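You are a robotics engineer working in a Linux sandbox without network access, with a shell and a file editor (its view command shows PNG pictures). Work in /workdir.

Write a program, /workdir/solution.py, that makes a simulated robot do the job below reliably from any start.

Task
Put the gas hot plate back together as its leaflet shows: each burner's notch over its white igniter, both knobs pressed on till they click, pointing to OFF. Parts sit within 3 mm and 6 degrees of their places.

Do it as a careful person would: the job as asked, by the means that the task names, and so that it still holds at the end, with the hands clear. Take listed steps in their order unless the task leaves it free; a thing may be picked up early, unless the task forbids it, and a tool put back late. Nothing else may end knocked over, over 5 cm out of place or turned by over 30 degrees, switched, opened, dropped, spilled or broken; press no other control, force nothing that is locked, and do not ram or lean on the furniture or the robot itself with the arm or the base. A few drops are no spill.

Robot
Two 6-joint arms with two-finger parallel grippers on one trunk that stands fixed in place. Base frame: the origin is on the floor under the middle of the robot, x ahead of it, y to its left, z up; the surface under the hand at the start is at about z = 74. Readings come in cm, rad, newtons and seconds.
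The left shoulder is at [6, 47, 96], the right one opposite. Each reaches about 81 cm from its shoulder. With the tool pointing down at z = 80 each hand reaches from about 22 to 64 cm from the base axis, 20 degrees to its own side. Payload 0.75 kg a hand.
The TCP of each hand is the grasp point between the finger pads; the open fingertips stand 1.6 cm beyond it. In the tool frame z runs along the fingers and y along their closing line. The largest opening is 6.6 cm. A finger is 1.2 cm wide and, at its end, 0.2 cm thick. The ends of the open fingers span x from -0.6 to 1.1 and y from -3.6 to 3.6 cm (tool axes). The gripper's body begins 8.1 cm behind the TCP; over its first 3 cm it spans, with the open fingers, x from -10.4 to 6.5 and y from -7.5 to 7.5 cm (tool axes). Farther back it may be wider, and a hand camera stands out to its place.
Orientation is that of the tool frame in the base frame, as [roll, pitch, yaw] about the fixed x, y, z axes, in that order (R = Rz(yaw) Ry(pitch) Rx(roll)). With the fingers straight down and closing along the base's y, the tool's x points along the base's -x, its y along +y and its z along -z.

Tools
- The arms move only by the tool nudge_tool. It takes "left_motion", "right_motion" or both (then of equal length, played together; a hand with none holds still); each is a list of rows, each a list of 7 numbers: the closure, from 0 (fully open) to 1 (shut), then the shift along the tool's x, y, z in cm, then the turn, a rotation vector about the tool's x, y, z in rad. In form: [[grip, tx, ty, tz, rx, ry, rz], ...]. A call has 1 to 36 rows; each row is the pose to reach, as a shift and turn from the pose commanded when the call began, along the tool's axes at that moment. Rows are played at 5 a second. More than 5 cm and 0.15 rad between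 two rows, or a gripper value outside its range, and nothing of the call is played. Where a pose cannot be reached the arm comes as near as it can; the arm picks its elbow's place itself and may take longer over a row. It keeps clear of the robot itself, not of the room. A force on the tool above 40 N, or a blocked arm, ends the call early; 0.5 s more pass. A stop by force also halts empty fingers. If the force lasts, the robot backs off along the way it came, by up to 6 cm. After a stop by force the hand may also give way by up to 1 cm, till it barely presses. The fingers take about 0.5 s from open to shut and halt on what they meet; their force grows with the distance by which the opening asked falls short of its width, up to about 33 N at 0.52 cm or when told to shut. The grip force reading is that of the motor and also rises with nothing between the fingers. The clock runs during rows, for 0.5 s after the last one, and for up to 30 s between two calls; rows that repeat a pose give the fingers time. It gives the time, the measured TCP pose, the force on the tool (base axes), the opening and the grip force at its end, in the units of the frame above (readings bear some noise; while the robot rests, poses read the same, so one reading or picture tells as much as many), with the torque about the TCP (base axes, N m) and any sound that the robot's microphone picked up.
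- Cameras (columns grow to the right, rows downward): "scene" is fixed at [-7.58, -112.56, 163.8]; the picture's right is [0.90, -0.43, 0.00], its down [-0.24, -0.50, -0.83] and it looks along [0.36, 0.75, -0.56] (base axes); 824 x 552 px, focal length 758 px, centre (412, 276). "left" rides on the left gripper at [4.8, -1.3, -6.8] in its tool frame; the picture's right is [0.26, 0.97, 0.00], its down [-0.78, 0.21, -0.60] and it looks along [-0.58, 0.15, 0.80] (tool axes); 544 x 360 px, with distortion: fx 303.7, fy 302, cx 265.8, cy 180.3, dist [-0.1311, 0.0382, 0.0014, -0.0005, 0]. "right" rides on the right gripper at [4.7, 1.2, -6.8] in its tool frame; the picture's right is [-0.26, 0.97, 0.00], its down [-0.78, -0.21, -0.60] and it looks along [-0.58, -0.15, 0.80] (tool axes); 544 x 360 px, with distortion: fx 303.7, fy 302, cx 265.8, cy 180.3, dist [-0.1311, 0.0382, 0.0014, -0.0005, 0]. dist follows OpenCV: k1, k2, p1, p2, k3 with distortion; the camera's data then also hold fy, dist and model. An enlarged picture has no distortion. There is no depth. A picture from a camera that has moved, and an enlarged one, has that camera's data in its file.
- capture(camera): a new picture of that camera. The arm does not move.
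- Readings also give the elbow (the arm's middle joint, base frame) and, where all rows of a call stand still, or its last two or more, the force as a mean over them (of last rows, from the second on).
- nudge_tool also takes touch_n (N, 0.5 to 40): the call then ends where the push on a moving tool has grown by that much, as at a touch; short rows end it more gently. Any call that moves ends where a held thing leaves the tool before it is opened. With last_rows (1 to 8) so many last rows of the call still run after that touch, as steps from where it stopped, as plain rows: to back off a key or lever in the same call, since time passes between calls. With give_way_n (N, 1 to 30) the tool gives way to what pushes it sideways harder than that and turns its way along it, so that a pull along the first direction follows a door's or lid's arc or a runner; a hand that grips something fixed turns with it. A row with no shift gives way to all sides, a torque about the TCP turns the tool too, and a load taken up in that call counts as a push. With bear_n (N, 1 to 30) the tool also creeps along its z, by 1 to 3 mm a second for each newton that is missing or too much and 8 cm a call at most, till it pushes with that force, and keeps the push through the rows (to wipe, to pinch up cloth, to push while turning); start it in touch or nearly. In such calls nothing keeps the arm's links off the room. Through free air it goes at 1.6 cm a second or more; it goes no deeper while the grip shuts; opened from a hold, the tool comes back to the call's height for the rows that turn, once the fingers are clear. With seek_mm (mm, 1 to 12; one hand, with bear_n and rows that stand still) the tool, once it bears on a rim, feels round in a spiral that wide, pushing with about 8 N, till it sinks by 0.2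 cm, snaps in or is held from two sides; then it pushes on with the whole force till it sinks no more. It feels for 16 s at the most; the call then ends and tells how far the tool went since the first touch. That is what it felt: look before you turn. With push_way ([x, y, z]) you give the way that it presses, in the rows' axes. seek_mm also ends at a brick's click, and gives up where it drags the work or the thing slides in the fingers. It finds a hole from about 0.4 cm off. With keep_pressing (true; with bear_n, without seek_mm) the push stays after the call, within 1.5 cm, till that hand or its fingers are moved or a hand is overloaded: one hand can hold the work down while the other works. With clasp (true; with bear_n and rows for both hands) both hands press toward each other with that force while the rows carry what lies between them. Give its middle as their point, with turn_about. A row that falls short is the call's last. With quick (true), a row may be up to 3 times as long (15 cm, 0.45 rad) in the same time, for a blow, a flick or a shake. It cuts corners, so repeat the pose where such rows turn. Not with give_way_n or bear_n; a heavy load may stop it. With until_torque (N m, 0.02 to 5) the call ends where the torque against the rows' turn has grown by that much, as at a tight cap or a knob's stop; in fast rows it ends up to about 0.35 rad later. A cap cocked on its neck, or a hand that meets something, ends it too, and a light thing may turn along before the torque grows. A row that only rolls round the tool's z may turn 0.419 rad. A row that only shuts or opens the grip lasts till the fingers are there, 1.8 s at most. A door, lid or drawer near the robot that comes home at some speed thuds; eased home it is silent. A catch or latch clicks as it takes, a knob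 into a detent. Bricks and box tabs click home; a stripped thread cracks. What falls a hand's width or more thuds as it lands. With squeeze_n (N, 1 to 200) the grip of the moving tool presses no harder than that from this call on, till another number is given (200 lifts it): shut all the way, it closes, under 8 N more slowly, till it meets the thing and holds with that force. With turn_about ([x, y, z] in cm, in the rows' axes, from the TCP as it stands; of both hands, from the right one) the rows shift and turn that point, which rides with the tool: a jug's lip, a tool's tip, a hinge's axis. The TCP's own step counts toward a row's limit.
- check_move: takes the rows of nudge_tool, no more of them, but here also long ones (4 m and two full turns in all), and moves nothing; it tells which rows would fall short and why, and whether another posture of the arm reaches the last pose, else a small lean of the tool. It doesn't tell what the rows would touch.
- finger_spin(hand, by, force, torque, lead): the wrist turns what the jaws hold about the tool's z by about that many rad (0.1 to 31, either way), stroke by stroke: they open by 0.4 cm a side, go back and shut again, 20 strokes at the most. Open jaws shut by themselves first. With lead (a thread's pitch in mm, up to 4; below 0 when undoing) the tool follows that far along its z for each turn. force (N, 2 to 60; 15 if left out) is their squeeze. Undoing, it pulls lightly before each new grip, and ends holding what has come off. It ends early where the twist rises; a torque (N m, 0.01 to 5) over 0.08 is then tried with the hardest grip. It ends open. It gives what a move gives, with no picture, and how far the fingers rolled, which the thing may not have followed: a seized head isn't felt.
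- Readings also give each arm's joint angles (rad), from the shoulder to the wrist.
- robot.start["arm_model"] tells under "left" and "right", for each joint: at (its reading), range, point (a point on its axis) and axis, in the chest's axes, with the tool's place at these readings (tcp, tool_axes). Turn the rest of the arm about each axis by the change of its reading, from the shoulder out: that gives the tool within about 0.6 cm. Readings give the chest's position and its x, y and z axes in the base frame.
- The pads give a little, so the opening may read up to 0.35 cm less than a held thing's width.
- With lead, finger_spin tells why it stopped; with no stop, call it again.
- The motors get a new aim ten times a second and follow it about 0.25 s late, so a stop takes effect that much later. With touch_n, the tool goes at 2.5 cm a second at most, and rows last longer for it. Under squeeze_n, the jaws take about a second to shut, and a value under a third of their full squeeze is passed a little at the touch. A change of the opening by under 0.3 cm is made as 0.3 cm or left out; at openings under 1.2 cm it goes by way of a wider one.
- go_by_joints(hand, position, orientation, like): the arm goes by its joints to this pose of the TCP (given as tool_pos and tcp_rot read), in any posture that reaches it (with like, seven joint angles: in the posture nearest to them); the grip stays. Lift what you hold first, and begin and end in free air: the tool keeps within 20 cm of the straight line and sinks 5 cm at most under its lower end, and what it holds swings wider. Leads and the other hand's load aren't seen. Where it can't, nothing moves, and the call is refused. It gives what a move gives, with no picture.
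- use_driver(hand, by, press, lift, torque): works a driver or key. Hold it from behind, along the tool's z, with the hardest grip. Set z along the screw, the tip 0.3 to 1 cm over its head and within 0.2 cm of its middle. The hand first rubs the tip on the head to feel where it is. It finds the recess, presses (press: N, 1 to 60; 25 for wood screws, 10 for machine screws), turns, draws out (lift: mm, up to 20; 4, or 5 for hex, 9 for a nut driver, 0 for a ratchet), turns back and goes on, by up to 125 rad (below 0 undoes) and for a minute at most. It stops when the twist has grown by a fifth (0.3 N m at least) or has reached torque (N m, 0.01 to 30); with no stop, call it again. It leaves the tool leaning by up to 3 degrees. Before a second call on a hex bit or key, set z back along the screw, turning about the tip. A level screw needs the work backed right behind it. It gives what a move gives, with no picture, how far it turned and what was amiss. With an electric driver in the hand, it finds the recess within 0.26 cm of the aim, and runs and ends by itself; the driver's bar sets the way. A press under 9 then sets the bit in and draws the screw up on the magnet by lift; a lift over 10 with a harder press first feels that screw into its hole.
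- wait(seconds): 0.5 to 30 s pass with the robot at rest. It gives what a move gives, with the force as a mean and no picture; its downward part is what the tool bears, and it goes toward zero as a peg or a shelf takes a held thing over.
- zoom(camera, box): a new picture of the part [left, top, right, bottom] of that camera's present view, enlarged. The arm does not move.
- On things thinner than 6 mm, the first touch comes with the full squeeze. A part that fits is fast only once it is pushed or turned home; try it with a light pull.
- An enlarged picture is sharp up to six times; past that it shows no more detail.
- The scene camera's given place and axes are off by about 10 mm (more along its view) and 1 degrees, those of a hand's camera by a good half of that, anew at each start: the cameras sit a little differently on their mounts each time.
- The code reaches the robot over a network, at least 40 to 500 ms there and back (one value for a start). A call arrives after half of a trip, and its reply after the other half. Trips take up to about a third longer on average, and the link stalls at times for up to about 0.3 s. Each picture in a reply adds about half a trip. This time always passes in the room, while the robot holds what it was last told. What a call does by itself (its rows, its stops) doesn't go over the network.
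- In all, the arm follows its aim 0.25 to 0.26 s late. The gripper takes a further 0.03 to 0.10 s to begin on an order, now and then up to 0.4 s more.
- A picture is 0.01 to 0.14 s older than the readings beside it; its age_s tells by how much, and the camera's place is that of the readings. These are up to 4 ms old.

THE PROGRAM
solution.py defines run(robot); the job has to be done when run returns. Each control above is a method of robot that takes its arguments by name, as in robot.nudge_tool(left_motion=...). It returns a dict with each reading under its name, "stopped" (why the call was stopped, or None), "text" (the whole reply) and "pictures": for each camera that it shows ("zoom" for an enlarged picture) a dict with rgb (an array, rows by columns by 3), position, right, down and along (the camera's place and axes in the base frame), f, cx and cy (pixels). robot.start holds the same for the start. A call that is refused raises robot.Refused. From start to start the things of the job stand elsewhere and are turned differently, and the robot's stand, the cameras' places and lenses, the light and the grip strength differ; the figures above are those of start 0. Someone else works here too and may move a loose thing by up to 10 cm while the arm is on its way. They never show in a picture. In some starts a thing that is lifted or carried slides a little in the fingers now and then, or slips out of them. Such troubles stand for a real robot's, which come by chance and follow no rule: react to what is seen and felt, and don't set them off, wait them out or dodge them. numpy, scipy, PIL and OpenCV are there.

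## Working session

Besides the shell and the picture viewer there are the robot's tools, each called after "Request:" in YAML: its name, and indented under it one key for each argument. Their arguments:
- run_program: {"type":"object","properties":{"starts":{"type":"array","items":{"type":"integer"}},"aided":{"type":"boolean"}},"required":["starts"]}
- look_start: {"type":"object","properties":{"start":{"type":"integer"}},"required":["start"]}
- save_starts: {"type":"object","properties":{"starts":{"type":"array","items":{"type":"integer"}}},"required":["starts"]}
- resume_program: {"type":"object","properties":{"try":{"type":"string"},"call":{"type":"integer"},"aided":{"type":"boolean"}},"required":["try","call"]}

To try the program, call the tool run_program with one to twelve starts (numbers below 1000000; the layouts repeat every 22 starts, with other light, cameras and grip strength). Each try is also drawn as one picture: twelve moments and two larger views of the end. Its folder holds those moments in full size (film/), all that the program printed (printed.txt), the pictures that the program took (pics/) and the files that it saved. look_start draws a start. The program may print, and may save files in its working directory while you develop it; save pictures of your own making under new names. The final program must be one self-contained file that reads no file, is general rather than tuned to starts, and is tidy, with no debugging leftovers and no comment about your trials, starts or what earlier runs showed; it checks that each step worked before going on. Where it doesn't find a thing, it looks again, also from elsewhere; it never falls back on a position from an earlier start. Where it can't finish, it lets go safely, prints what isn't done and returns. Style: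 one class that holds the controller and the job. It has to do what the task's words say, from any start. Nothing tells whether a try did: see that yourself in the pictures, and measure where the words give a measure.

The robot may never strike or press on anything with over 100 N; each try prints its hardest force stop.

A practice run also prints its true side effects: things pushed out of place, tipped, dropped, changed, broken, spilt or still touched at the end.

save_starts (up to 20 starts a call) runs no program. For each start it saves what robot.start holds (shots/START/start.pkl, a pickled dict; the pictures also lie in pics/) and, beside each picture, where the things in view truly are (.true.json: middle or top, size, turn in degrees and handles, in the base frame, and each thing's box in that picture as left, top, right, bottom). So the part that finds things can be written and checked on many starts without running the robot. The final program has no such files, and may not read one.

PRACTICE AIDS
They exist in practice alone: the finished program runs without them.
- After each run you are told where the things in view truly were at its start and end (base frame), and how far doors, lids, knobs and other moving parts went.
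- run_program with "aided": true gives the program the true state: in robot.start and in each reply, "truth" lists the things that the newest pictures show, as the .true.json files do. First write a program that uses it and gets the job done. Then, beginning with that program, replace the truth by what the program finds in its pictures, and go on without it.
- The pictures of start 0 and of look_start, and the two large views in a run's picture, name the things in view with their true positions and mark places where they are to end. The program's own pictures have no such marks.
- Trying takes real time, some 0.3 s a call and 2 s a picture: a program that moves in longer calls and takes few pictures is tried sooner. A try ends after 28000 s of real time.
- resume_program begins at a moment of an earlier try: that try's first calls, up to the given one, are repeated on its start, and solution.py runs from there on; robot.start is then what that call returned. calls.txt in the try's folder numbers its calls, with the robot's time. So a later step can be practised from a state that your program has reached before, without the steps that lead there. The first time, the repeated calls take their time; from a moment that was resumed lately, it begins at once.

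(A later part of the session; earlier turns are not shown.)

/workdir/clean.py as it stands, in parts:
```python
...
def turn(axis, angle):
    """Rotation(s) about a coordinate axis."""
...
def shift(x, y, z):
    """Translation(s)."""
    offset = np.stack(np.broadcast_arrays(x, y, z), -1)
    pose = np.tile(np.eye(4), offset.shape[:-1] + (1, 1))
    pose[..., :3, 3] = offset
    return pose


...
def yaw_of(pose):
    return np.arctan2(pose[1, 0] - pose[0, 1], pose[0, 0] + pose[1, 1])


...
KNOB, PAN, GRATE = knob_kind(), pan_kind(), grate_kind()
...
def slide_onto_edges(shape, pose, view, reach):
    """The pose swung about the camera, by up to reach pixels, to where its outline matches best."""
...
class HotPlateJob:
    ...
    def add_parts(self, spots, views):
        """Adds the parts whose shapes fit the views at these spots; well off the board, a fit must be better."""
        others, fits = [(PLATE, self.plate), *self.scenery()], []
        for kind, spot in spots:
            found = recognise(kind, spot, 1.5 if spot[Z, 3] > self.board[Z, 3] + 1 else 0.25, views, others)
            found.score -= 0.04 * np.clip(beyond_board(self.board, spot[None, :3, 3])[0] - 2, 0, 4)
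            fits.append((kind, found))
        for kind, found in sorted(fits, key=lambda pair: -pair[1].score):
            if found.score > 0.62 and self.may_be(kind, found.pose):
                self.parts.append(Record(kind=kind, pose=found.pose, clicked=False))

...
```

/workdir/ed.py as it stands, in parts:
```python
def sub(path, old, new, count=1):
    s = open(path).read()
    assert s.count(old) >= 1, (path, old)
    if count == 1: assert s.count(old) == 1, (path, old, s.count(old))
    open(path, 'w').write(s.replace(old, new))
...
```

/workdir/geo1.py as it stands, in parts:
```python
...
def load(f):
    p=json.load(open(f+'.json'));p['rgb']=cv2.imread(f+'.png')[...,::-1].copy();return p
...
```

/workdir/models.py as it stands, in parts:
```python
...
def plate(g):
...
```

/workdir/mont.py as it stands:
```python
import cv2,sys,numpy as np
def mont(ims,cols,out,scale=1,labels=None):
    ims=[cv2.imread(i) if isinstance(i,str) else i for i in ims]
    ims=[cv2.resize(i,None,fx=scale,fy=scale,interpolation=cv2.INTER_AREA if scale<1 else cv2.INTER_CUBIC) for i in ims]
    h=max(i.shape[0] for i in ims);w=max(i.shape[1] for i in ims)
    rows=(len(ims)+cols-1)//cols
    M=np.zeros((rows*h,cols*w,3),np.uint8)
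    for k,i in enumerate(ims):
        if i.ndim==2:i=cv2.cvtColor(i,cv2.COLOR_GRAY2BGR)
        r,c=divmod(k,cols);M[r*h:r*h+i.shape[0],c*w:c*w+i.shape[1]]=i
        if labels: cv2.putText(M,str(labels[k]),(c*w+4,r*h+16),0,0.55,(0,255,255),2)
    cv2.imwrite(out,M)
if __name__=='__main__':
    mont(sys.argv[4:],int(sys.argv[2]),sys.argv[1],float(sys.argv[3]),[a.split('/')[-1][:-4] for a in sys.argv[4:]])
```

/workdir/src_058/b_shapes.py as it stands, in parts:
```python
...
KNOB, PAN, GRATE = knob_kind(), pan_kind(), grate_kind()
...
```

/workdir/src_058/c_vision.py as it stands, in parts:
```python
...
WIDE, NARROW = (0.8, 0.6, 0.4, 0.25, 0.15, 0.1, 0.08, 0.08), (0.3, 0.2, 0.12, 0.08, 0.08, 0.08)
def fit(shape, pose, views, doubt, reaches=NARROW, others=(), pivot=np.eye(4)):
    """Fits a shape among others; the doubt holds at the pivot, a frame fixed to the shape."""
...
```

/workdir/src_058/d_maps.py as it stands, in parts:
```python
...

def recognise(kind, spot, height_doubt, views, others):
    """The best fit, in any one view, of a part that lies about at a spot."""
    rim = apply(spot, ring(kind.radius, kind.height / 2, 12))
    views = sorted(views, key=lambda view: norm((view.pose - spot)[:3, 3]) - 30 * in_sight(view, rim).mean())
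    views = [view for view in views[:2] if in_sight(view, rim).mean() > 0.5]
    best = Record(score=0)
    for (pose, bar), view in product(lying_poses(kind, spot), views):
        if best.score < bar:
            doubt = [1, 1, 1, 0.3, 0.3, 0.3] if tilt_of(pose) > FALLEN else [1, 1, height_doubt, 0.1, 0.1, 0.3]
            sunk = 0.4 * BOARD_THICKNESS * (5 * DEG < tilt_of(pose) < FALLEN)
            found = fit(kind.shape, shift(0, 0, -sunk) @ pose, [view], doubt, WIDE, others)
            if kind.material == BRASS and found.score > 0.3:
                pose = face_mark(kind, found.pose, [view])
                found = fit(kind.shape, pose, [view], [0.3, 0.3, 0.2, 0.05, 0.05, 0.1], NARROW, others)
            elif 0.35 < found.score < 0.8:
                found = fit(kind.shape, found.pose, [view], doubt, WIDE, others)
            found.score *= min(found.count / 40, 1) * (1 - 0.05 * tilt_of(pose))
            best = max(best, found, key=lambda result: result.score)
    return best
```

```bash
cd /workdir && cat > t_g3.py <<'E'
from lib import *
import sys
cv2.setNumThreads(1)
cases=pickle.load(open('cases_g.pkl','rb'))
def leaning(kind, spot, view, others, level, tips, ways, slide, rounds, reach0):
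    eye, middle = view.pose[:3, 3], (spot @ shift(0, 0, 0.65 * kind.height))[:3, 3]
    middle = middle + (eye - middle) * (level - middle[Z]) / (eye[Z] - middle[Z])
    fits=[]
    for tipping, way in product(tips, np.arange(ways) * 2*np.pi / ways):
        pose = shift(*middle) @ turn(Z, way) @ turn(Y, tipping) @ turn(Z, yaw_of(spot) - way) @ shift(0, 0, -0.65 * kind.height)
        if slide: pose = slide_onto_edges(kind.shape, pose, view, slide)
        for _ in range(rounds):
            found = fit(kind.shape, pose, [view], [2, 2, 3, 0.3, 0.3, 0.3], (*reach0, *WIDE), others); pose=found.pose
        found.score*=min(found.count/40,1)
        fits.append(found)
    return fits
if __name__=='__main__':
  for cfg in eval(sys.argv[1]):
    t=time.time(); out=[]; hits=0; bad=0; nsp=0
    for n,T,v,others,spots,b,p in cases:
        if n not in (4,7,8,12,13,14,15,19,23,24,27,29,31,38,47): continue
        fits=[f for s in spots for f in leaning(GRATE,s,v,others,p,*cfg)]; nsp+=len(spots)
        ok=[norm((f.pose-T)[:3,3])<1.5 and f.score>0.62 for f in fits]; best=max(fits,key=lambda f:f.score)
        out.append(f"{n}:{sum(ok)}"); hits+=any(ok); bad+=best.score>0.62 and norm((best.pose-T)[:3,3])>1.5
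    print(cfg,hits,'bad',bad,' '.join(out),round((time.time()-t)/nsp,1),'s/spot',flush=True)
E
export OMP_NUM_THREADS=1; python t_g3.py "[((0.45,),8,0,1,()),((0.45,),8,40,1,()),((0.45,),8,40,2,())]" & python t_g3.py "[((0.45,),8,0,1,(1.5,1.2)),((0.45,),8,40,1,(1.5,1.2)),((0.45,),8,40,2,(1.5,1.2))]"; wait
```

```text
((0.45,), 8, 0, 1, ()) 2 bad 0 4:2 7:3 8:0 12:0 13:0 14:0 15:0 19:0 23:0 24:0 27:0 29:0 31:0 38:0 47:0 0.5 s/spot
((0.45,), 8, 0, 1, (1.5, 1.2)) 2 bad 0 4:3 7:3 8:0 12:0 13:0 14:0 15:0 19:0 23:0 24:0 27:0 29:0 31:0 38:0 47:0 0.6 s/spot
((0.45,), 8, 40, 1, ()) 10 bad 0 4:2 7:2 8:0 12:1 13:0 14:1 15:0 19:1 23:1 24:1 27:0 29:0 31:1 38:2 47:3 0.6 s/spot
((0.45,), 8, 40, 1, (1.5, 1.2)) 11 bad 0 4:3 7:3 8:1 12:2 13:0 14:2 15:0 19:1 23:2 24:1 27:0 29:0 31:3 38:3 47:3 0.7 s/spot
((0.45,), 8, 40, 2, ()) 10 bad 0 4:2 7:3 8:0 12:2 13:0 14:2 15:0 19:1 23:1 24:1 27:0 29:0 31:1 38:2 47:3 1.0 s/spot
((0.45,), 8, 40, 2, (1.5, 1.2)) 13 bad 0 4:3 7:4 8:2 12:3 13:1 14:2 15:1 19:2 23:2 24:1 27:0 29:0 31:4 38:3 47:3 1.2 s/spot
```

```bash
cd /workdir && python - <<'E'
from ed import *
sub(D,'''def recognise(kind, spot, height_doubt, views, others):
    """The best fit, in any one view, of a part that lies about at a spot."""
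''','''def leaning_fits(kind, spot, top, view, others):
    """Fits of a wide part that shows at a spot but leans on the plate, so that its middle is level with the top."""
    middle = shift(0, 0, 0.65 * kind.height)
    eye, shown = view.pose[:3, 3], (spot @ middle)[:3, 3]
    place = shift(*eye + (shown - eye) * (top - eye[Z]) / (shown[Z] - eye[Z]))
    for way in np.arange(8) * np.pi / 4:
        pose = place @ turn(Z, way) @ turn(Y, 0.45) @ turn(Z, yaw_of(spot) - way) @ inv(middle)
        found = Record(pose=slide_onto_edges(kind.shape, pose, view, 40))
        for _ in range(2):
            found = fit(kind.shape, found.pose, [view], [2, 2, 3, 0.3, 0.3, 0.3], (1.5, 1.2, *WIDE), others)
        found.score *= 0.9 * min(found.count / 80, 1)
        yield found


def recognise(kind, spot, top, views, others):
    """The best fit, in any one view, of a part that lies about at a spot; top is the height of the plate's top."""
''')
sub(D,'''    best = Record(score=0)
    for (pose, bar), view''','''    best, height_doubt = Record(score=0), 1.5 if spot[Z, 3] > top - 1 else 0.25
    for (pose, bar), view''')
sub(D,'''            best = max(best, found, key=lambda result: result.score)
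    return best
''','''            best = max(best, found, key=lambda result: result.score)
    for view in views:
        if kind in (PAN, GRATE) and best.score < 0.75:
            best = max(best, *leaning_fits(kind, spot, top, view, others), key=lambda result: result.score)
    return best
''')
sub(E,'recognise(kind, spot, 1.5 if spot[Z, 3] > self.board[Z, 3] + 1 else 0.25, views, others)','recognise(kind, spot, self.plate[Z, 3], views, others)')
E
sed -i 's/if kind in (PAN, GRATE) and best.score < 0.75:/if kind.radius >= PAN.radius and best.score < 0.75:/' src/d_maps.py
python build.py; cat harness.py; cat s2.py
```

```text
once: ['OFF', '__init__', 'BORDER_REPLICATE', 'MORPH_ELLIPSE', 'INTER_LINEAR'] 1799 lines
import glob,json,pickle,time,sys
exec(''.join(open(f).read() for f in sorted(glob.glob('/workdir/src/[a-e]_*.py'))))
np.set_printoptions(precision=2,suppress=True,linewidth=170)
NAMES={"burner knob": (KNOB, 90), "drip pan": (PAN, 0), "large burner": (LARGE_BURNER, -90), "small burner": (SMALL_BURNER, -90), "large burner cap": (LARGE_CAP, 0), "small burner cap": (SMALL_CAP, 0), "burner grate": (GRATE, 0)}
def truth_of(s):
    s%=22
    T={}
    for f in glob.glob(f'shots/{s}/pics/*.true.json'):
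        for t in json.load(open(f))['things']: T[(t['name'],tuple(t['centre']))]=t
    return list(T.values())
def true_pose(t):
    kind,d=NAMES[t['name']]
    tilt = t["tilt"] * DEG * (1 if kind is GRATE else -1)
    return kind, shift(*t["centre"]) @ turn(Y, tilt) @ turn(Z, (t["yaw"] + d) * DEG) @ shift(0, 0, -kind.height / 2)
def make(s):
    s%=22
    job=HotPlateJob(Record(Refused=Trouble,start=pickle.load(open(f'shots/{s}/start.pkl','rb'))))
    for t in truth_of(s):
        if t['name']=='gas hot plate':
            job.plate=shift(t['centre'][0],t['centre'][1],80.8)@turn(Z,(t['yaw']+90)*DEG)
        elif t['name'] in NAMES:
            kind,pose=true_pose(t)
            job.parts.append(Record(kind=kind,pose=pose,clicked=False))
    job.board=job.board_under_plate()
    return job
exec(open('harness.py').read())
exec(open('lib.py').read().split('from mont import mont')[1])
for f in sys.argv[1:]:
    d=load_survey(f); t0=time.time(); s=int(re.search(r'start(\d+)',f)[1]); truth=truth_of(s)
    job=make(s); true=job.parts; job.plate=d.plate; job.parts=[Record(kind=KINDS[n],pose=p) for n,p in d.parts]; n0=len(job.parts)
    job.board=find_board(d.views,d.plate) if not d.parts else d.board
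    L=[]; log=lambda *a:L.append(a); job.look_from_above=lambda *a:[]; job.dump_survey=lambda v:0
    KD=KINDS; KINDS=tuple(k for k in (GRATE,PAN,LARGE_BURNER,SMALL_BURNER,LARGE_CAP,SMALL_CAP,KNOB))
    job.add_missing_parts(d.views,job.around_board()); KINDS=KD
    out=[]
    for p,l in zip(job.parts[n0:],[l for l in L if "found" in l[0]]):
        t=min((t for t in true if t.kind is p.kind),key=lambda t:norm((t.pose-p.pose)[:3,3])); e=inv(t.pose)@p.pose
        out.append(f"{''.join(w[0] for w in p.kind.name.split())}{l[0].split()[-1][1:]} d{norm(middle_of(t)-middle_of(p)):.1f}"+(f"t{tilt_of(e)/DEG:.0f}" if tilt_of(e)>5*DEG else '')+(f"y{yaw_of(e)/DEG:.0f}" if p.kind.turns==1 and abs(yaw_of(e))>10*DEG else ''))
    print(f[5:],len(job.parts),' | '.join(out),[(l[1],l[2].round().tolist()) for l in L if 'closer' in l[0]],f'{time.time()-t0:.0f}s',flush=True)
```

```bash
cd /workdir && cat s2.py && cat build.py && wc -l src/* solution.py
```

```text
exec(open('harness.py').read())
exec(open('lib.py').read().split('from mont import mont')[1])
for f in sys.argv[1:]:
    d=load_survey(f); t0=time.time(); s=int(re.search(r'start(\d+)',f)[1]); truth=truth_of(s)
    job=make(s); true=job.parts; job.plate=d.plate; job.parts=[Record(kind=KINDS[n],pose=p) for n,p in d.parts]; n0=len(job.parts)
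    job.board=find_board(d.views,d.plate) if not d.parts else d.board
    L=[]; log=lambda *a:L.append(a); job.look_from_above=lambda *a:[]; job.dump_survey=lambda v:0
    KD=KINDS; KINDS=tuple(k for k in (GRATE,PAN,LARGE_BURNER,SMALL_BURNER,LARGE_CAP,SMALL_CAP,KNOB))
    job.add_missing_parts(d.views,job.around_board()); KINDS=KD
    out=[]
    for p,l in zip(job.parts[n0:],[l for l in L if "found" in l[0]]):
        t=min((t for t in true if t.kind is p.kind),key=lambda t:norm((t.pose-p.pose)[:3,3])); e=inv(t.pose)@p.pose
        out.append(f"{''.join(w[0] for w in p.kind.name.split())}{l[0].split()[-1][1:]} d{norm(middle_of(t)-middle_of(p)):.1f}"+(f"t{tilt_of(e)/DEG:.0f}" if tilt_of(e)>5*DEG else '')+(f"y{yaw_of(e)/DEG:.0f}" if p.kind.turns==1 and abs(yaw_of(e))>10*DEG else ''))
    print(f[5:],len(job.parts),' | '.join(out),[(l[1],l[2].round().tolist()) for l in L if 'closer' in l[0]],f'{time.time()-t0:.0f}s',flush=True)
"""build.py [final] -> solution.py"""
import sys,glob,re
s=''.join(open(f).read() for f in sorted(glob.glob('src/[a-e]_*.py')))
clean=''.join(l for l in s.splitlines(True) if '#DBG' not in l)
open('clean.py','w').write(clean)
open('solution.py','w').write(clean if 'final' in sys.argv else s)
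for i,l in enumerate(clean.split('\n'),1):
    if len(l)>120: print(i,len(l),l.strip()[:150])
names=set(re.findall(r'def (\w+)',clean))|set(re.findall(r'\b[A-Z][A-Z_]+\b',clean))
print('once:',[n for n in names if len(re.findall(r'\b'+n+r'\b',clean))<2], len(clean.split('\n')),'lines')
compile(clean,'clean','exec')
   175 src/a_geometry.py
   224 src/b_shapes.py
   234 src/c_vision.py
   192 src/d_maps.py
  1026 src/e_job.py
  1851 solution.py
  3702 total
```

```bash
cd /workdir && diff -r src src_058; cat src/d_maps.py
```

```text
diff -r src/d_maps.py src_058/d_maps.py
155,170c155,156
< def leaning_fits(kind, spot, top, view, others):
<     """Fits of a wide part that shows at a spot but leans on the plate, so that its middle is level with the top."""
<     middle = shift(0, 0, 0.65 * kind.height)
<     eye, shown = view.pose[:3, 3], (spot @ middle)[:3, 3]
<     place = shift(*eye + (shown - eye) * (top - eye[Z]) / (shown[Z] - eye[Z]))
<     for way in np.arange(8) * np.pi / 4:
<         pose = place @ turn(Z, way) @ turn(Y, 0.45) @ turn(Z, yaw_of(spot) - way) @ inv(middle)
<         found = Record(pose=slide_onto_edges(kind.shape, pose, view, 40))
<         for _ in range(2):
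<             found = fit(kind.shape, found.pose, [view], [2, 2, 3, 0.3, 0.3, 0.3], (1.5, 1.2, *WIDE), others)
<         found.score *= 0.9 * min(found.count / 80, 1)
<         yield found
< 
< 
< def recognise(kind, spot, top, views, others):
<     """The best fit, in any one view, of a part that lies about at a spot; top is the height of the plate's top."""
---
> def recognise(kind, spot, height_doubt, views, others):
>     """The best fit, in any one view, of a part that lies about at a spot."""
174c160
<     best, height_doubt = Record(score=0), 1.5 if spot[Z, 3] > top - 1 else 0.25
---
>     best = Record(score=0)
187,189d172
<     for view in views:
<         if kind.radius >= PAN.radius and best.score < 0.75:
<             best = max(best, *leaning_fits(kind, spot, top, view, others), key=lambda result: result.score)
diff -r src/e_job.py src_058/e_job.py
681c681
<             found = recognise(kind, spot, self.plate[Z, 3], views, others)
---
>             found = recognise(kind, spot, 1.5 if spot[Z, 3] > self.board[Z, 3] + 1 else 0.25, views, others)
# ---------------------------------------------------------------- maps of the table from above

CELL = 0.25
MAP_X, MAP_Y = np.meshgrid(np.arange(10, 100, CELL), np.arange(-80, 80, CELL), indexing="ij")
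MAP_POINTS = np.dstack([MAP_X, MAP_Y, 0 * MAP_X])
WOOD_COLOUR = np.array([0, -0.2, -0.45])  # logarithms of red, green and blue, once a camera's tint is taken out


def cells_of(points):
    return (np.clip((points[..., X] - MAP_X[0, 0]) / CELL + 0.5, 0, MAP_X.shape[0] - 1).astype(int),
            np.clip((points[..., Y] - MAP_Y[0, 0]) / CELL + 0.5, 0, MAP_Y.shape[1] - 1).astype(int))


def distance_from(pose):
    return np.hypot(MAP_X - pose[X, 3], MAP_Y - pose[Y, 3])


def widen(heights, radius):
    size = 2 * round(radius / CELL) + 1
    return cv2.dilate(heights, cv2.getStructuringElement(cv2.MORPH_ELLIPSE, (size, size)))


def beyond_board(board, points):
    """How far points lie outside the board's edge; below zero on it."""
    return (np.abs(apply(inv(board), points)[..., :2]) - BOARD_HALF).max(-1)


def from_above(view, height, plate=None):
    """The picture laid on the map at that height, and where it shows anything that the plate doesn't hide."""
    points = np.dstack(np.broadcast_arrays(MAP_X, MAP_Y, height))
    seen = in_sight(view, points)
    if plate is not None:
        eye = (inv(plate) @ view.pose)[:3, 3]
        seen[seen] = cast(PLATE_BODY, eye, apply(inv(plate), points[seen]) - eye)[0] > 0.99
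    return sample(view.image, pixels_of(view, points)), seen


def on_table(board, points):
    """Whether points lie behind the table's front edge, which runs along the board's."""
    return apply(inv(board), points)[..., X] > -BOARD_HALF[X] - TABLE_BEFORE_BOARD


def mosaic(views, height, plate, board=None):
    """Map of the logarithms of red, green and blue, each place mostly from the nearest view; nan where none shows it.

    Given the board, what has the dark floor behind it is left out.
    """
    total, weights = np.zeros(MAP_X.shape + (3,)), np.zeros(MAP_X.shape + (1,))
    for view in views:
        colours, seen = from_above(view, height, plate)
        if board is not None:
            eye = view.pose[:3, 3]
            onward = np.broadcast_to((eye[Z] - TABLE_Z) / (eye[Z] - height), MAP_X.shape)
            seen &= on_table(board, eye + onward[..., None] * (MAP_POINTS - eye))
        weight = (seen * np.exp(-(distance_from(view.pose) / 11) ** 2))[..., None]
        total, weights = total + weight * (np.log(colours + 8) - view.tint), weights + weight
    return total / np.where(weights > 1e-9, weights, np.nan)


def heights_of(shape, pose, radius):
    """Map of the height of a shape's upper side; zero beside it."""
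    near = distance_from(pose) < radius
    eye = pose[:3, 3] + [0, 0, 1000]
    rays = np.c_[MAP_X[near], MAP_Y[near], np.full(near.sum(), pose[Z, 3])] - eye
    depth, _ = cast(shape.hull, apply(inv(pose), eye[None])[0], rays @ pose[:3, :3])
    heights = np.zeros(MAP_X.shape, np.float32)
    heights[near] = np.maximum(eye[Z] - 1000 * depth, 0)
    return heights


def best_matches(evidence, shape, material, yaws, least, area=True, beside=1.0):
    """Poses in the area at which the evidence for a shape's material stands out from what is beside it, best first."""
    radius = np.ceil(norm(shape.edges[:, :2], axis=1).max() + 2)
    steps = np.arange(-radius, radius + CELL / 2, CELL)
    rays = np.c_[tuple(grid(steps, steps, [-1000]))]
    known, evidence = np.float32(np.isfinite(evidence)), np.float32(np.nan_to_num(evidence))

    def mean_over(patch):
        share = cv2.filter2D(known, -1, patch / patch.sum())
        return cv2.filter2D(evidence, -1, patch / patch.sum()) / np.where(share > 0.4, share, np.nan)

    merit, best_yaw = np.zeros(MAP_X.shape), np.zeros(MAP_X.shape)
    for yaw in yaws:
        inside = cast(shape, np.array([0, 0, 1000]), rays @ turn(Z, yaw)[:3, :3])[1] == material
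        inside = np.float32(inside).reshape(len(steps), -1)
        match = mean_over(inside) - beside * mean_over(widen(inside, 1.5) - widen(inside, 0.25))
        merit, best_yaw = np.fmax(merit, match), np.where(match > merit, yaw, best_yaw)
    peaks = zip(*np.nonzero(area & (merit > least) & (merit == cv2.dilate(merit, np.ones((13, 13))))))
    return [shift(MAP_X[cell], MAP_Y[cell], 0) @ turn(Z, best_yaw[cell])
            for cell in sorted(peaks, key=lambda cell: -merit[cell])]


def find_plate(view, top, riders=()):
    """The best fit of the plate in one view, given roughly the height of its top and the shapes that ride on it."""
    colours, seen = from_above(view, top)
    # Red lacks green against both red and blue, which a warm or cold light hardly changes.
    evidence = seen * np.where(np.log(colours + 8) @ [1, -2, 1] > 0.25, 1, -1)
    fits = [Record(score=0, count=0)]
    for spot in best_matches(evidence, PLATE_BODY, RED, DEG * np.arange(0, 180, 4), 0.05, beside=0.1)[:3]:
        for flip, rise in zip(*grid([0, np.pi], [0, -1.5, 1.5])):
            pose = slide_onto_edges(PLATE, shift(0, 0, top + rise) @ spot @ turn(Z, flip), view, 40)
            for reaches in ((1.5, 1.2, *WIDE), WIDE)[:1 + bool(riders)]:
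                others = [(shape, pose @ place) for shape, place in riders]
                fits.append(fit(PLATE, pose, [view], [3, 3, 3, 0.1, 0.1, 0.2], reaches, others))
                pose = fits[-1].pose
        if any(result.score > 0.7 and result.count > 200 for result in fits):
            break
    return max(fits, key=lambda result: result.score * result.count)


def tint_of(views, plate):
    """The brightness and colour cast of a camera's views, by the wood around the plate."""
    colours = mosaic(views, plate[Z, 3] - PLATE_HEIGHT, plate)
    wood = (distance_from(plate) < 25) & (MAP_X < plate[X, 3] + 6) & np.isfinite(colours[..., 0])
    return views[0].tint + np.median(colours[wood], axis=0) - WOOD_COLOUR


def warmth_of(colours):
    """Map of how much more red than blue the colours are, counted from the wood's."""
    return (colours - WOOD_COLOUR) @ [1, 0, -1]


def find_board(views, plate):
    """The pose of the wooden board, by its warm colour against the table's; None if it doesn't show."""
    level = plate[Z, 3] - PLATE_HEIGHT
    evidence = np.nan_to_num(np.clip(warmth_of(mosaic(views, level, plate)), -0.5, 0))
    spots = best_matches(evidence, BOARD, WOOD, DEG * np.arange(-8, 9, 1), 0.05, distance_from(plate) < 20)
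    return shift(0, 0, level) @ spots[0] if spots else None


def likely_spots(kind, colours, area):
    """Where in the area a mosaic's colours suggest a part of this kind."""
    if kind.material == STEEL:
        evidence, least = -np.minimum(np.abs(warmth_of(colours) + 0.45), 0.4), 0.09
    elif kind.material == BRASS:
        evidence, least = colours[..., 1] - colours[..., 2], 0.3
    else:
        evidence, least = -colours.max(-1), 0.2 if kind is GRATE else 0.35
    yaws = DEG * np.arange(0, 90, 4) if kind is GRATE else [0]
    return best_matches(evidence, kind.shape, kind.material, yaws, least, area)


def lying_poses(kind, spot):
    """How a part may lie at a spot: level, over an edge or fallen over; each with the score that spares trying it."""
    centre = shift(0, 0, kind.height / 2)
    over_edge = min(1.2 * BOARD_THICKNESS / kind.radius, 0.52)
    yaws = np.arange(8) * np.pi / 4 if kind is KNOB else [yaw_of(spot)]
    fallen = [1.4, 2.2] if kind is KNOB else [over_edge + 0.25] + [np.pi / 2] * (kind.material == BRASS)
    for tipping, bar in zip([0, over_edge, *fallen], [0.9, 0.8, 0.6, 0.6]):
        for way, yaw in product(np.arange(6 if tipping else 1) * np.pi / 3, yaws):
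            turned = turn(Z, way) @ turn(Y, tipping) @ turn(Z, yaw - way)
            yield shift(*(spot @ centre)[:3, 3]) @ turned @ inv(centre), bar


def leaning_fits(kind, spot, top, view, others):
    """Fits of a wide part that shows at a spot but leans on the plate, so that its middle is level with the top."""
    middle = shift(0, 0, 0.65 * kind.height)
    eye, shown = view.pose[:3, 3], (spot @ middle)[:3, 3]
    place = shift(*eye + (shown - eye) * (top - eye[Z]) / (shown[Z] - eye[Z]))
    for way in np.arange(8) * np.pi / 4:
        pose = place @ turn(Z, way) @ turn(Y, 0.45) @ turn(Z, yaw_of(spot) - way) @ inv(middle)
        found = Record(pose=slide_onto_edges(kind.shape, pose, view, 40))
        for _ in range(2):
            found = fit(kind.shape, found.pose, [view], [2, 2, 3, 0.3, 0.3, 0.3], (1.5, 1.2, *WIDE), others)
        found.score *= 0.9 * min(found.count / 80, 1)
        yield found


def recognise(kind, spot, top, views, others):
    """The best fit, in any one view, of a part that lies about at a spot; top is the height of the plate's top."""
    rim = apply(spot, ring(kind.radius, kind.height / 2, 12))
    views = sorted(views, key=lambda view: norm((view.pose - spot)[:3, 3]) - 30 * in_sight(view, rim).mean())
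    views = [view for view in views[:2] if in_sight(view, rim).mean() > 0.5]
    best, height_doubt = Record(score=0), 1.5 if spot[Z, 3] > top - 1 else 0.25
    for (pose, bar), view in product(lying_poses(kind, spot), views):
        if best.score < bar:
            doubt = [1, 1, 1, 0.3, 0.3, 0.3] if tilt_of(pose) > FALLEN else [1, 1, height_doubt, 0.1, 0.1, 0.3]
            sunk = 0.4 * BOARD_THICKNESS * (5 * DEG < tilt_of(pose) < FALLEN)
            found = fit(kind.shape, shift(0, 0, -sunk) @ pose, [view], doubt, WIDE, others)
            if kind.material == BRASS and found.score > 0.3:
                pose = face_mark(kind, found.pose, [view])
                found = fit(kind.shape, pose, [view], [0.3, 0.3, 0.2, 0.05, 0.05, 0.1], NARROW, others)
            elif 0.35 < found.score < 0.8:
                found = fit(kind.shape, found.pose, [view], doubt, WIDE, others)
            found.score *= min(found.count / 40, 1) * (1 - 0.05 * tilt_of(pose))
            best = max(best, found, key=lambda result: result.score)
    for view in views:
        if kind.radius >= PAN.radius and best.score < 0.75:
            best = max(best, *leaning_fits(kind, spot, top, view, others), key=lambda result: result.score)
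    return best
```

```bash
cd /workdir && export OMP_NUM_THREADS=1 OPENBLAS_NUM_THREADS=1 && ls runs/058_start135/*.pkl | tr '\n' ' '; echo; (timeout 560 python s2.py runs/058_start13*/survey1.pkl runs/058_start135/survey3.pkl runs/058_start135/survey10.pkl > /tmp/o1.txt 2>&1 &) ; timeout 560 python s2.py runs/058_start14*/survey1.pkl runs/058_start123/survey1.pkl runs/058_start135/survey16.pkl > /tmp/o2.txt 2>&1; sleep 5; cat /tmp/o1.txt /tmp/o2.txt
```

```text
runs/058_start135/fit001.pkl runs/058_start135/fit002.pkl runs/058_start135/fit003.pkl runs/058_start135/fit004.pkl runs/058_start135/fit005.pkl runs/058_start135/fit006.pkl runs/058_start135/fit007.pkl runs/058_start135/fit008.pkl runs/058_start135/fit009.pkl runs/058_start135/fit010.pkl runs/058_start135/fit011.pkl runs/058_start135/fit012.pkl runs/058_start135/fit013.pkl runs/058_start135/fit014.pkl runs/058_start135/fit015.pkl runs/058_start135/fit016.pkl runs/058_start135/fit017.pkl runs/058_start135/fit018.pkl runs/058_start135/fit019.pkl runs/058_start135/fit020.pkl runs/058_start135/fit021.pkl runs/058_start135/fit022.pkl runs/058_start135/fit023.pkl runs/058_start135/fit024.pkl runs/058_start135/fit025.pkl runs/058_start135/fit026.pkl runs/058_start135/fit027.pkl runs/058_start135/fit028.pkl runs/058_start135/fit029.pkl runs/058_start135/fit030.pkl runs/058_start135/fit031.pkl runs/058_start135/fit032.pkl runs/058_start135/fit033.pkl runs/058_start135/fit034.pkl runs/058_start135/fit035.pkl runs/058_start135/fit036.pkl runs/058_start135/fit037.pkl runs/058_start135/fit038.pkl runs/058_start135/fit039.pkl runs/058_start135/fit040.pkl runs/058_start135/fit041.pkl runs/058_start135/fit042.pkl runs/058_start135/fit043.pkl runs/058_start135/fit044.pkl runs/058_start135/fit045.pkl runs/058_start135/fit046.pkl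 runs/058_start135/fit047.pkl runs/058_start135/fit048.pkl runs/058_start135/fit049.pkl runs/058_start135/fit050.pkl runs/058_start135/fit051.pkl runs/058_start135/fit052.pkl runs/058_start135/fit053.pkl runs/058_start135/fit054.pkl runs/058_start135/fit055.pkl runs/058_start135/fit056.pkl runs/058_start135/fit057.pkl runs/058_start135/fit058.pkl runs/058_start135/fit059.pkl runs/058_start135/fit060.pkl runs/058_start135/fit061.pkl runs/058_start135/fit062.pkl runs/058_start135/fit063.pkl runs/058_start135/fit064.pkl runs/058_start135/fit065.pkl runs/058_start135/fit066.pkl runs/058_start135/fit067.pkl runs/058_start135/fit068.pkl runs/058_start135/fit069.pkl runs/058_start135/fit070.pkl runs/058_start135/fit071.pkl runs/058_start135/fit072.pkl runs/058_start135/fit073.pkl runs/058_start135/fit074.pkl runs/058_start135/fit075.pkl runs/058_start135/fit076.pkl runs/058_start135/fit077.pkl runs/058_start135/fit078.pkl runs/058_start135/fit079.pkl runs/058_start135/fit080.pkl runs/058_start135/fit081.pkl runs/058_start135/fit082.pkl runs/058_start135/fit083.pkl runs/058_start135/fit084.pkl runs/058_start135/fit085.pkl runs/058_start135/fit086.pkl runs/058_start135/fit087.pkl runs/058_start135/fit088.pkl runs/058_start135/fit089.pkl runs/058_start135/fit090.pkl runs/058_start135/fit091.pkl runs/058_start135/fit092.pkl runs/058_start135/fit093.pkl runs/058_start135/fit094.pkl runs/058_start135/fit095.pkl runs/058_start135/fit096.pkl runs/058_start135/fit097.pkl runs/058_start135/fit098.pkl runs/058_start135/fit099.pkl runs/058_start135/fit100.pkl runs/058_start135/fit101.pkl runs/058_start135/fit102.pkl runs/058_start135/fit103.pkl runs/058_start135/fit104.pkl runs/058_start135/fit105.pkl runs/058_start135/fit106.pkl runs/058_start135/fit107.pkl runs/058_start135/fit108.pkl runs/058_start135/fit109.pkl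 runs/058_start135/fit110.pkl runs/058_start135/fit111.pkl runs/058_start135/fit112.pkl runs/058_start135/fit113.pkl runs/058_start135/fit114.pkl runs/058_start135/fit115.pkl runs/058_start135/fit116.pkl runs/058_start135/fit117.pkl runs/058_start135/fit118.pkl runs/058_start135/fit119.pkl runs/058_start135/fit120.pkl runs/058_start135/fit121.pkl runs/058_start135/fit122.pkl runs/058_start135/fit123.pkl runs/058_start135/fit124.pkl runs/058_start135/fit125.pkl runs/058_start135/fit126.pkl runs/058_start135/fit127.pkl runs/058_start135/fit128.pkl runs/058_start135/fit129.pkl runs/058_start135/fit130.pkl runs/058_start135/fit131.pkl runs/058_start135/fit132.pkl runs/058_start135/fit133.pkl runs/058_start135/fit134.pkl runs/058_start135/fit135.pkl runs/058_start135/fit136.pkl runs/058_start135/fit137.pkl runs/058_start135/fit138.pkl runs/058_start135/survey1.pkl runs/058_start135/survey10.pkl runs/058_start135/survey11.pkl runs/058_start135/survey12.pkl runs/058_start135/survey13.pkl runs/058_start135/survey14.pkl runs/058_start135/survey15.pkl runs/058_start135/survey16.pkl runs/058_start135/survey17.pkl runs/058_start135/survey18.pkl runs/058_start135/survey19.pkl runs/058_start135/survey2.pkl runs/058_start135/survey20.pkl runs/058_start135/survey21.pkl runs/058_start135/survey22.pkl runs/058_start135/survey23.pkl runs/058_start135/survey24.pkl runs/058_start135/survey25.pkl runs/058_start135/survey26.pkl runs/058_start135/survey27.pkl runs/058_start135/survey28.pkl runs/058_start135/survey29.pkl runs/058_start135/survey3.pkl runs/058_start135/survey30.pkl runs/058_start135/survey31.pkl runs/058_start135/survey32.pkl runs/058_start135/survey33.pkl runs/058_start135/survey34.pkl runs/058_start135/survey35.pkl runs/058_start135/survey36.pkl runs/058_start135/survey37.pkl runs/058_start135/survey38.pkl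 runs/058_start135/survey39.pkl runs/058_start135/survey4.pkl runs/058_start135/survey40.pkl runs/058_start135/survey41.pkl runs/058_start135/survey42.pkl runs/058_start135/survey43.pkl runs/058_start135/survey44.pkl runs/058_start135/survey45.pkl runs/058_start135/survey46.pkl runs/058_start135/survey47.pkl runs/058_start135/survey48.pkl runs/058_start135/survey5.pkl runs/058_start135/survey6.pkl runs/058_start135/survey7.pkl runs/058_start135/survey8.pkl runs/058_start135/survey9.pkl 
058_start135/survey1.pkl 10 dp.00 d0.2 | dp.00 d0.3 | lc.00 d0.2 | k.00 d0.2 | g.98 d0.2 | k.92 d0.4 | g.91 d0.3 | sc.91 d0.3 | sb.77 d0.2 | lb.75 d0.2t34y13 [] 43s
058_start136/survey1.pkl 10 dp.00 d0.3 | lc.00 d0.5 | g.98 d0.6 | g.97 d0.5 | dp.95 d0.6 | sc.94 d0.3 | k.84 d0.6 | sb.82 d0.3 | lb.78 d0.6t30y115 | k.71 d0.6 [] 51s
058_start137/survey1.pkl 10 sc.00 d0.1 | k.00 d0.3y-104 | g.97 d0.3 | g.97 d0.2t6 | sb.93 d0.1 | lc.93 d0.2 | dp.92 d0.2 | dp.89 d0.2 | k.86 d0.1 | lb.79 d0.2 [] 43s
058_start138/survey1.pkl 10 lc.00 d0.3 | sc.00 d0.5 | dp.98 d0.6 | g.98 d0.8 | k.95 d0.4 | g.92 d0.5 | lb.90 d0.4 | k.90 d0.3 | dp.83 d0.3 | sb.80 d0.6 [] 41s
058_start139/survey1.pkl 10 dp.00 d0.9 | k.00 d0.7y-113 | g.99 d0.7t7 | dp.99 d0.4 | g.97 d1.0 | sc.94 d0.7 | lc.89 d0.6 | k.80 d0.5y-11 | sb.78 d0.7 | lb.77 d0.4 [] 28s
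058_start135/survey3.pkl 10 g.79 d5.2t25 [] 13s
058_start135/survey10.pkl 10 g.74 d13.1t23 [] 21s
058_start140/survey1.pkl 10 lc.00 d0.5 | sc.00 d0.3 | g.99 d0.5 | g.98 d0.5t7 | dp.95 d0.5 | k.95 d0.5 | dp.92 d0.4 | lb.85 d0.6t28y173 | k.82 d1.2t28y134 | sb.77 d0.4 [] 59s
058_start142/survey1.pkl 10 lc.00 d0.6 | sc.00 d0.6 | g.96 d0.9 | g.95 d1.1 | dp.94 d0.8 | k.93 d0.6 | lb.91 d0.7 | k.88 d0.6 | dp.87 d0.7 | sb.79 d1.0 [] 33s
058_start143/survey1.pkl 10 g.99 d1.0 | lc.96 d0.8 | sc.95 d0.7 | g.92 d0.7 | k.91 d0.9y-65 | dp.87 d0.6 | dp.81 d0.9 | sb.81 d0.7 | k.80 d0.7 | lb.69 d0.8 [] 40s
058_start144/survey1.pkl 10 dp.00 d0.5 | lc.00 d0.5 | g.99 d1.1 | sc.99 d0.4 | g.97 d0.8 | k.95 d0.4 | k.94 d0.9 | lb.90 d0.8 | sb.81 d0.4 | dp.80 d0.7 [] 51s
058_start145/survey1.pkl 10 dp.00 d0.4 | lc.00 d0.2 | sc.00 d0.2 | g.99 d0.5t6 | g.98 d0.2 | k.89 d0.2 | dp.84 d0.2 | sb.84 d0.2 | k.83 d0.3 | lb.71 d0.2 [] 51s
058_start146/survey1.pkl 10 lc.00 d0.5 | g.99 d0.5 | g.99 d0.6 | k.98 d0.6 | k.95 d0.6y136 | sc.92 d0.5 | lb.89 d0.4 | dp.86 d0.5 | dp.82 d0.4 | sb.76 d0.5 [] 43s
058_start123/survey1.pkl 10 dp.99 d0.3 | g.98 d0.4t6 | sc.98 d0.2 | g.98 d0.3 | lc.97 d0.2 | sb.96 d0.2 | dp.94 d0.4 | k.90 d0.2 | k.80 d0.1 | lb.69 d0.2 [] 47s
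058_start135/survey16.pkl 10 g.78 d13.1t23 [] 20s
```

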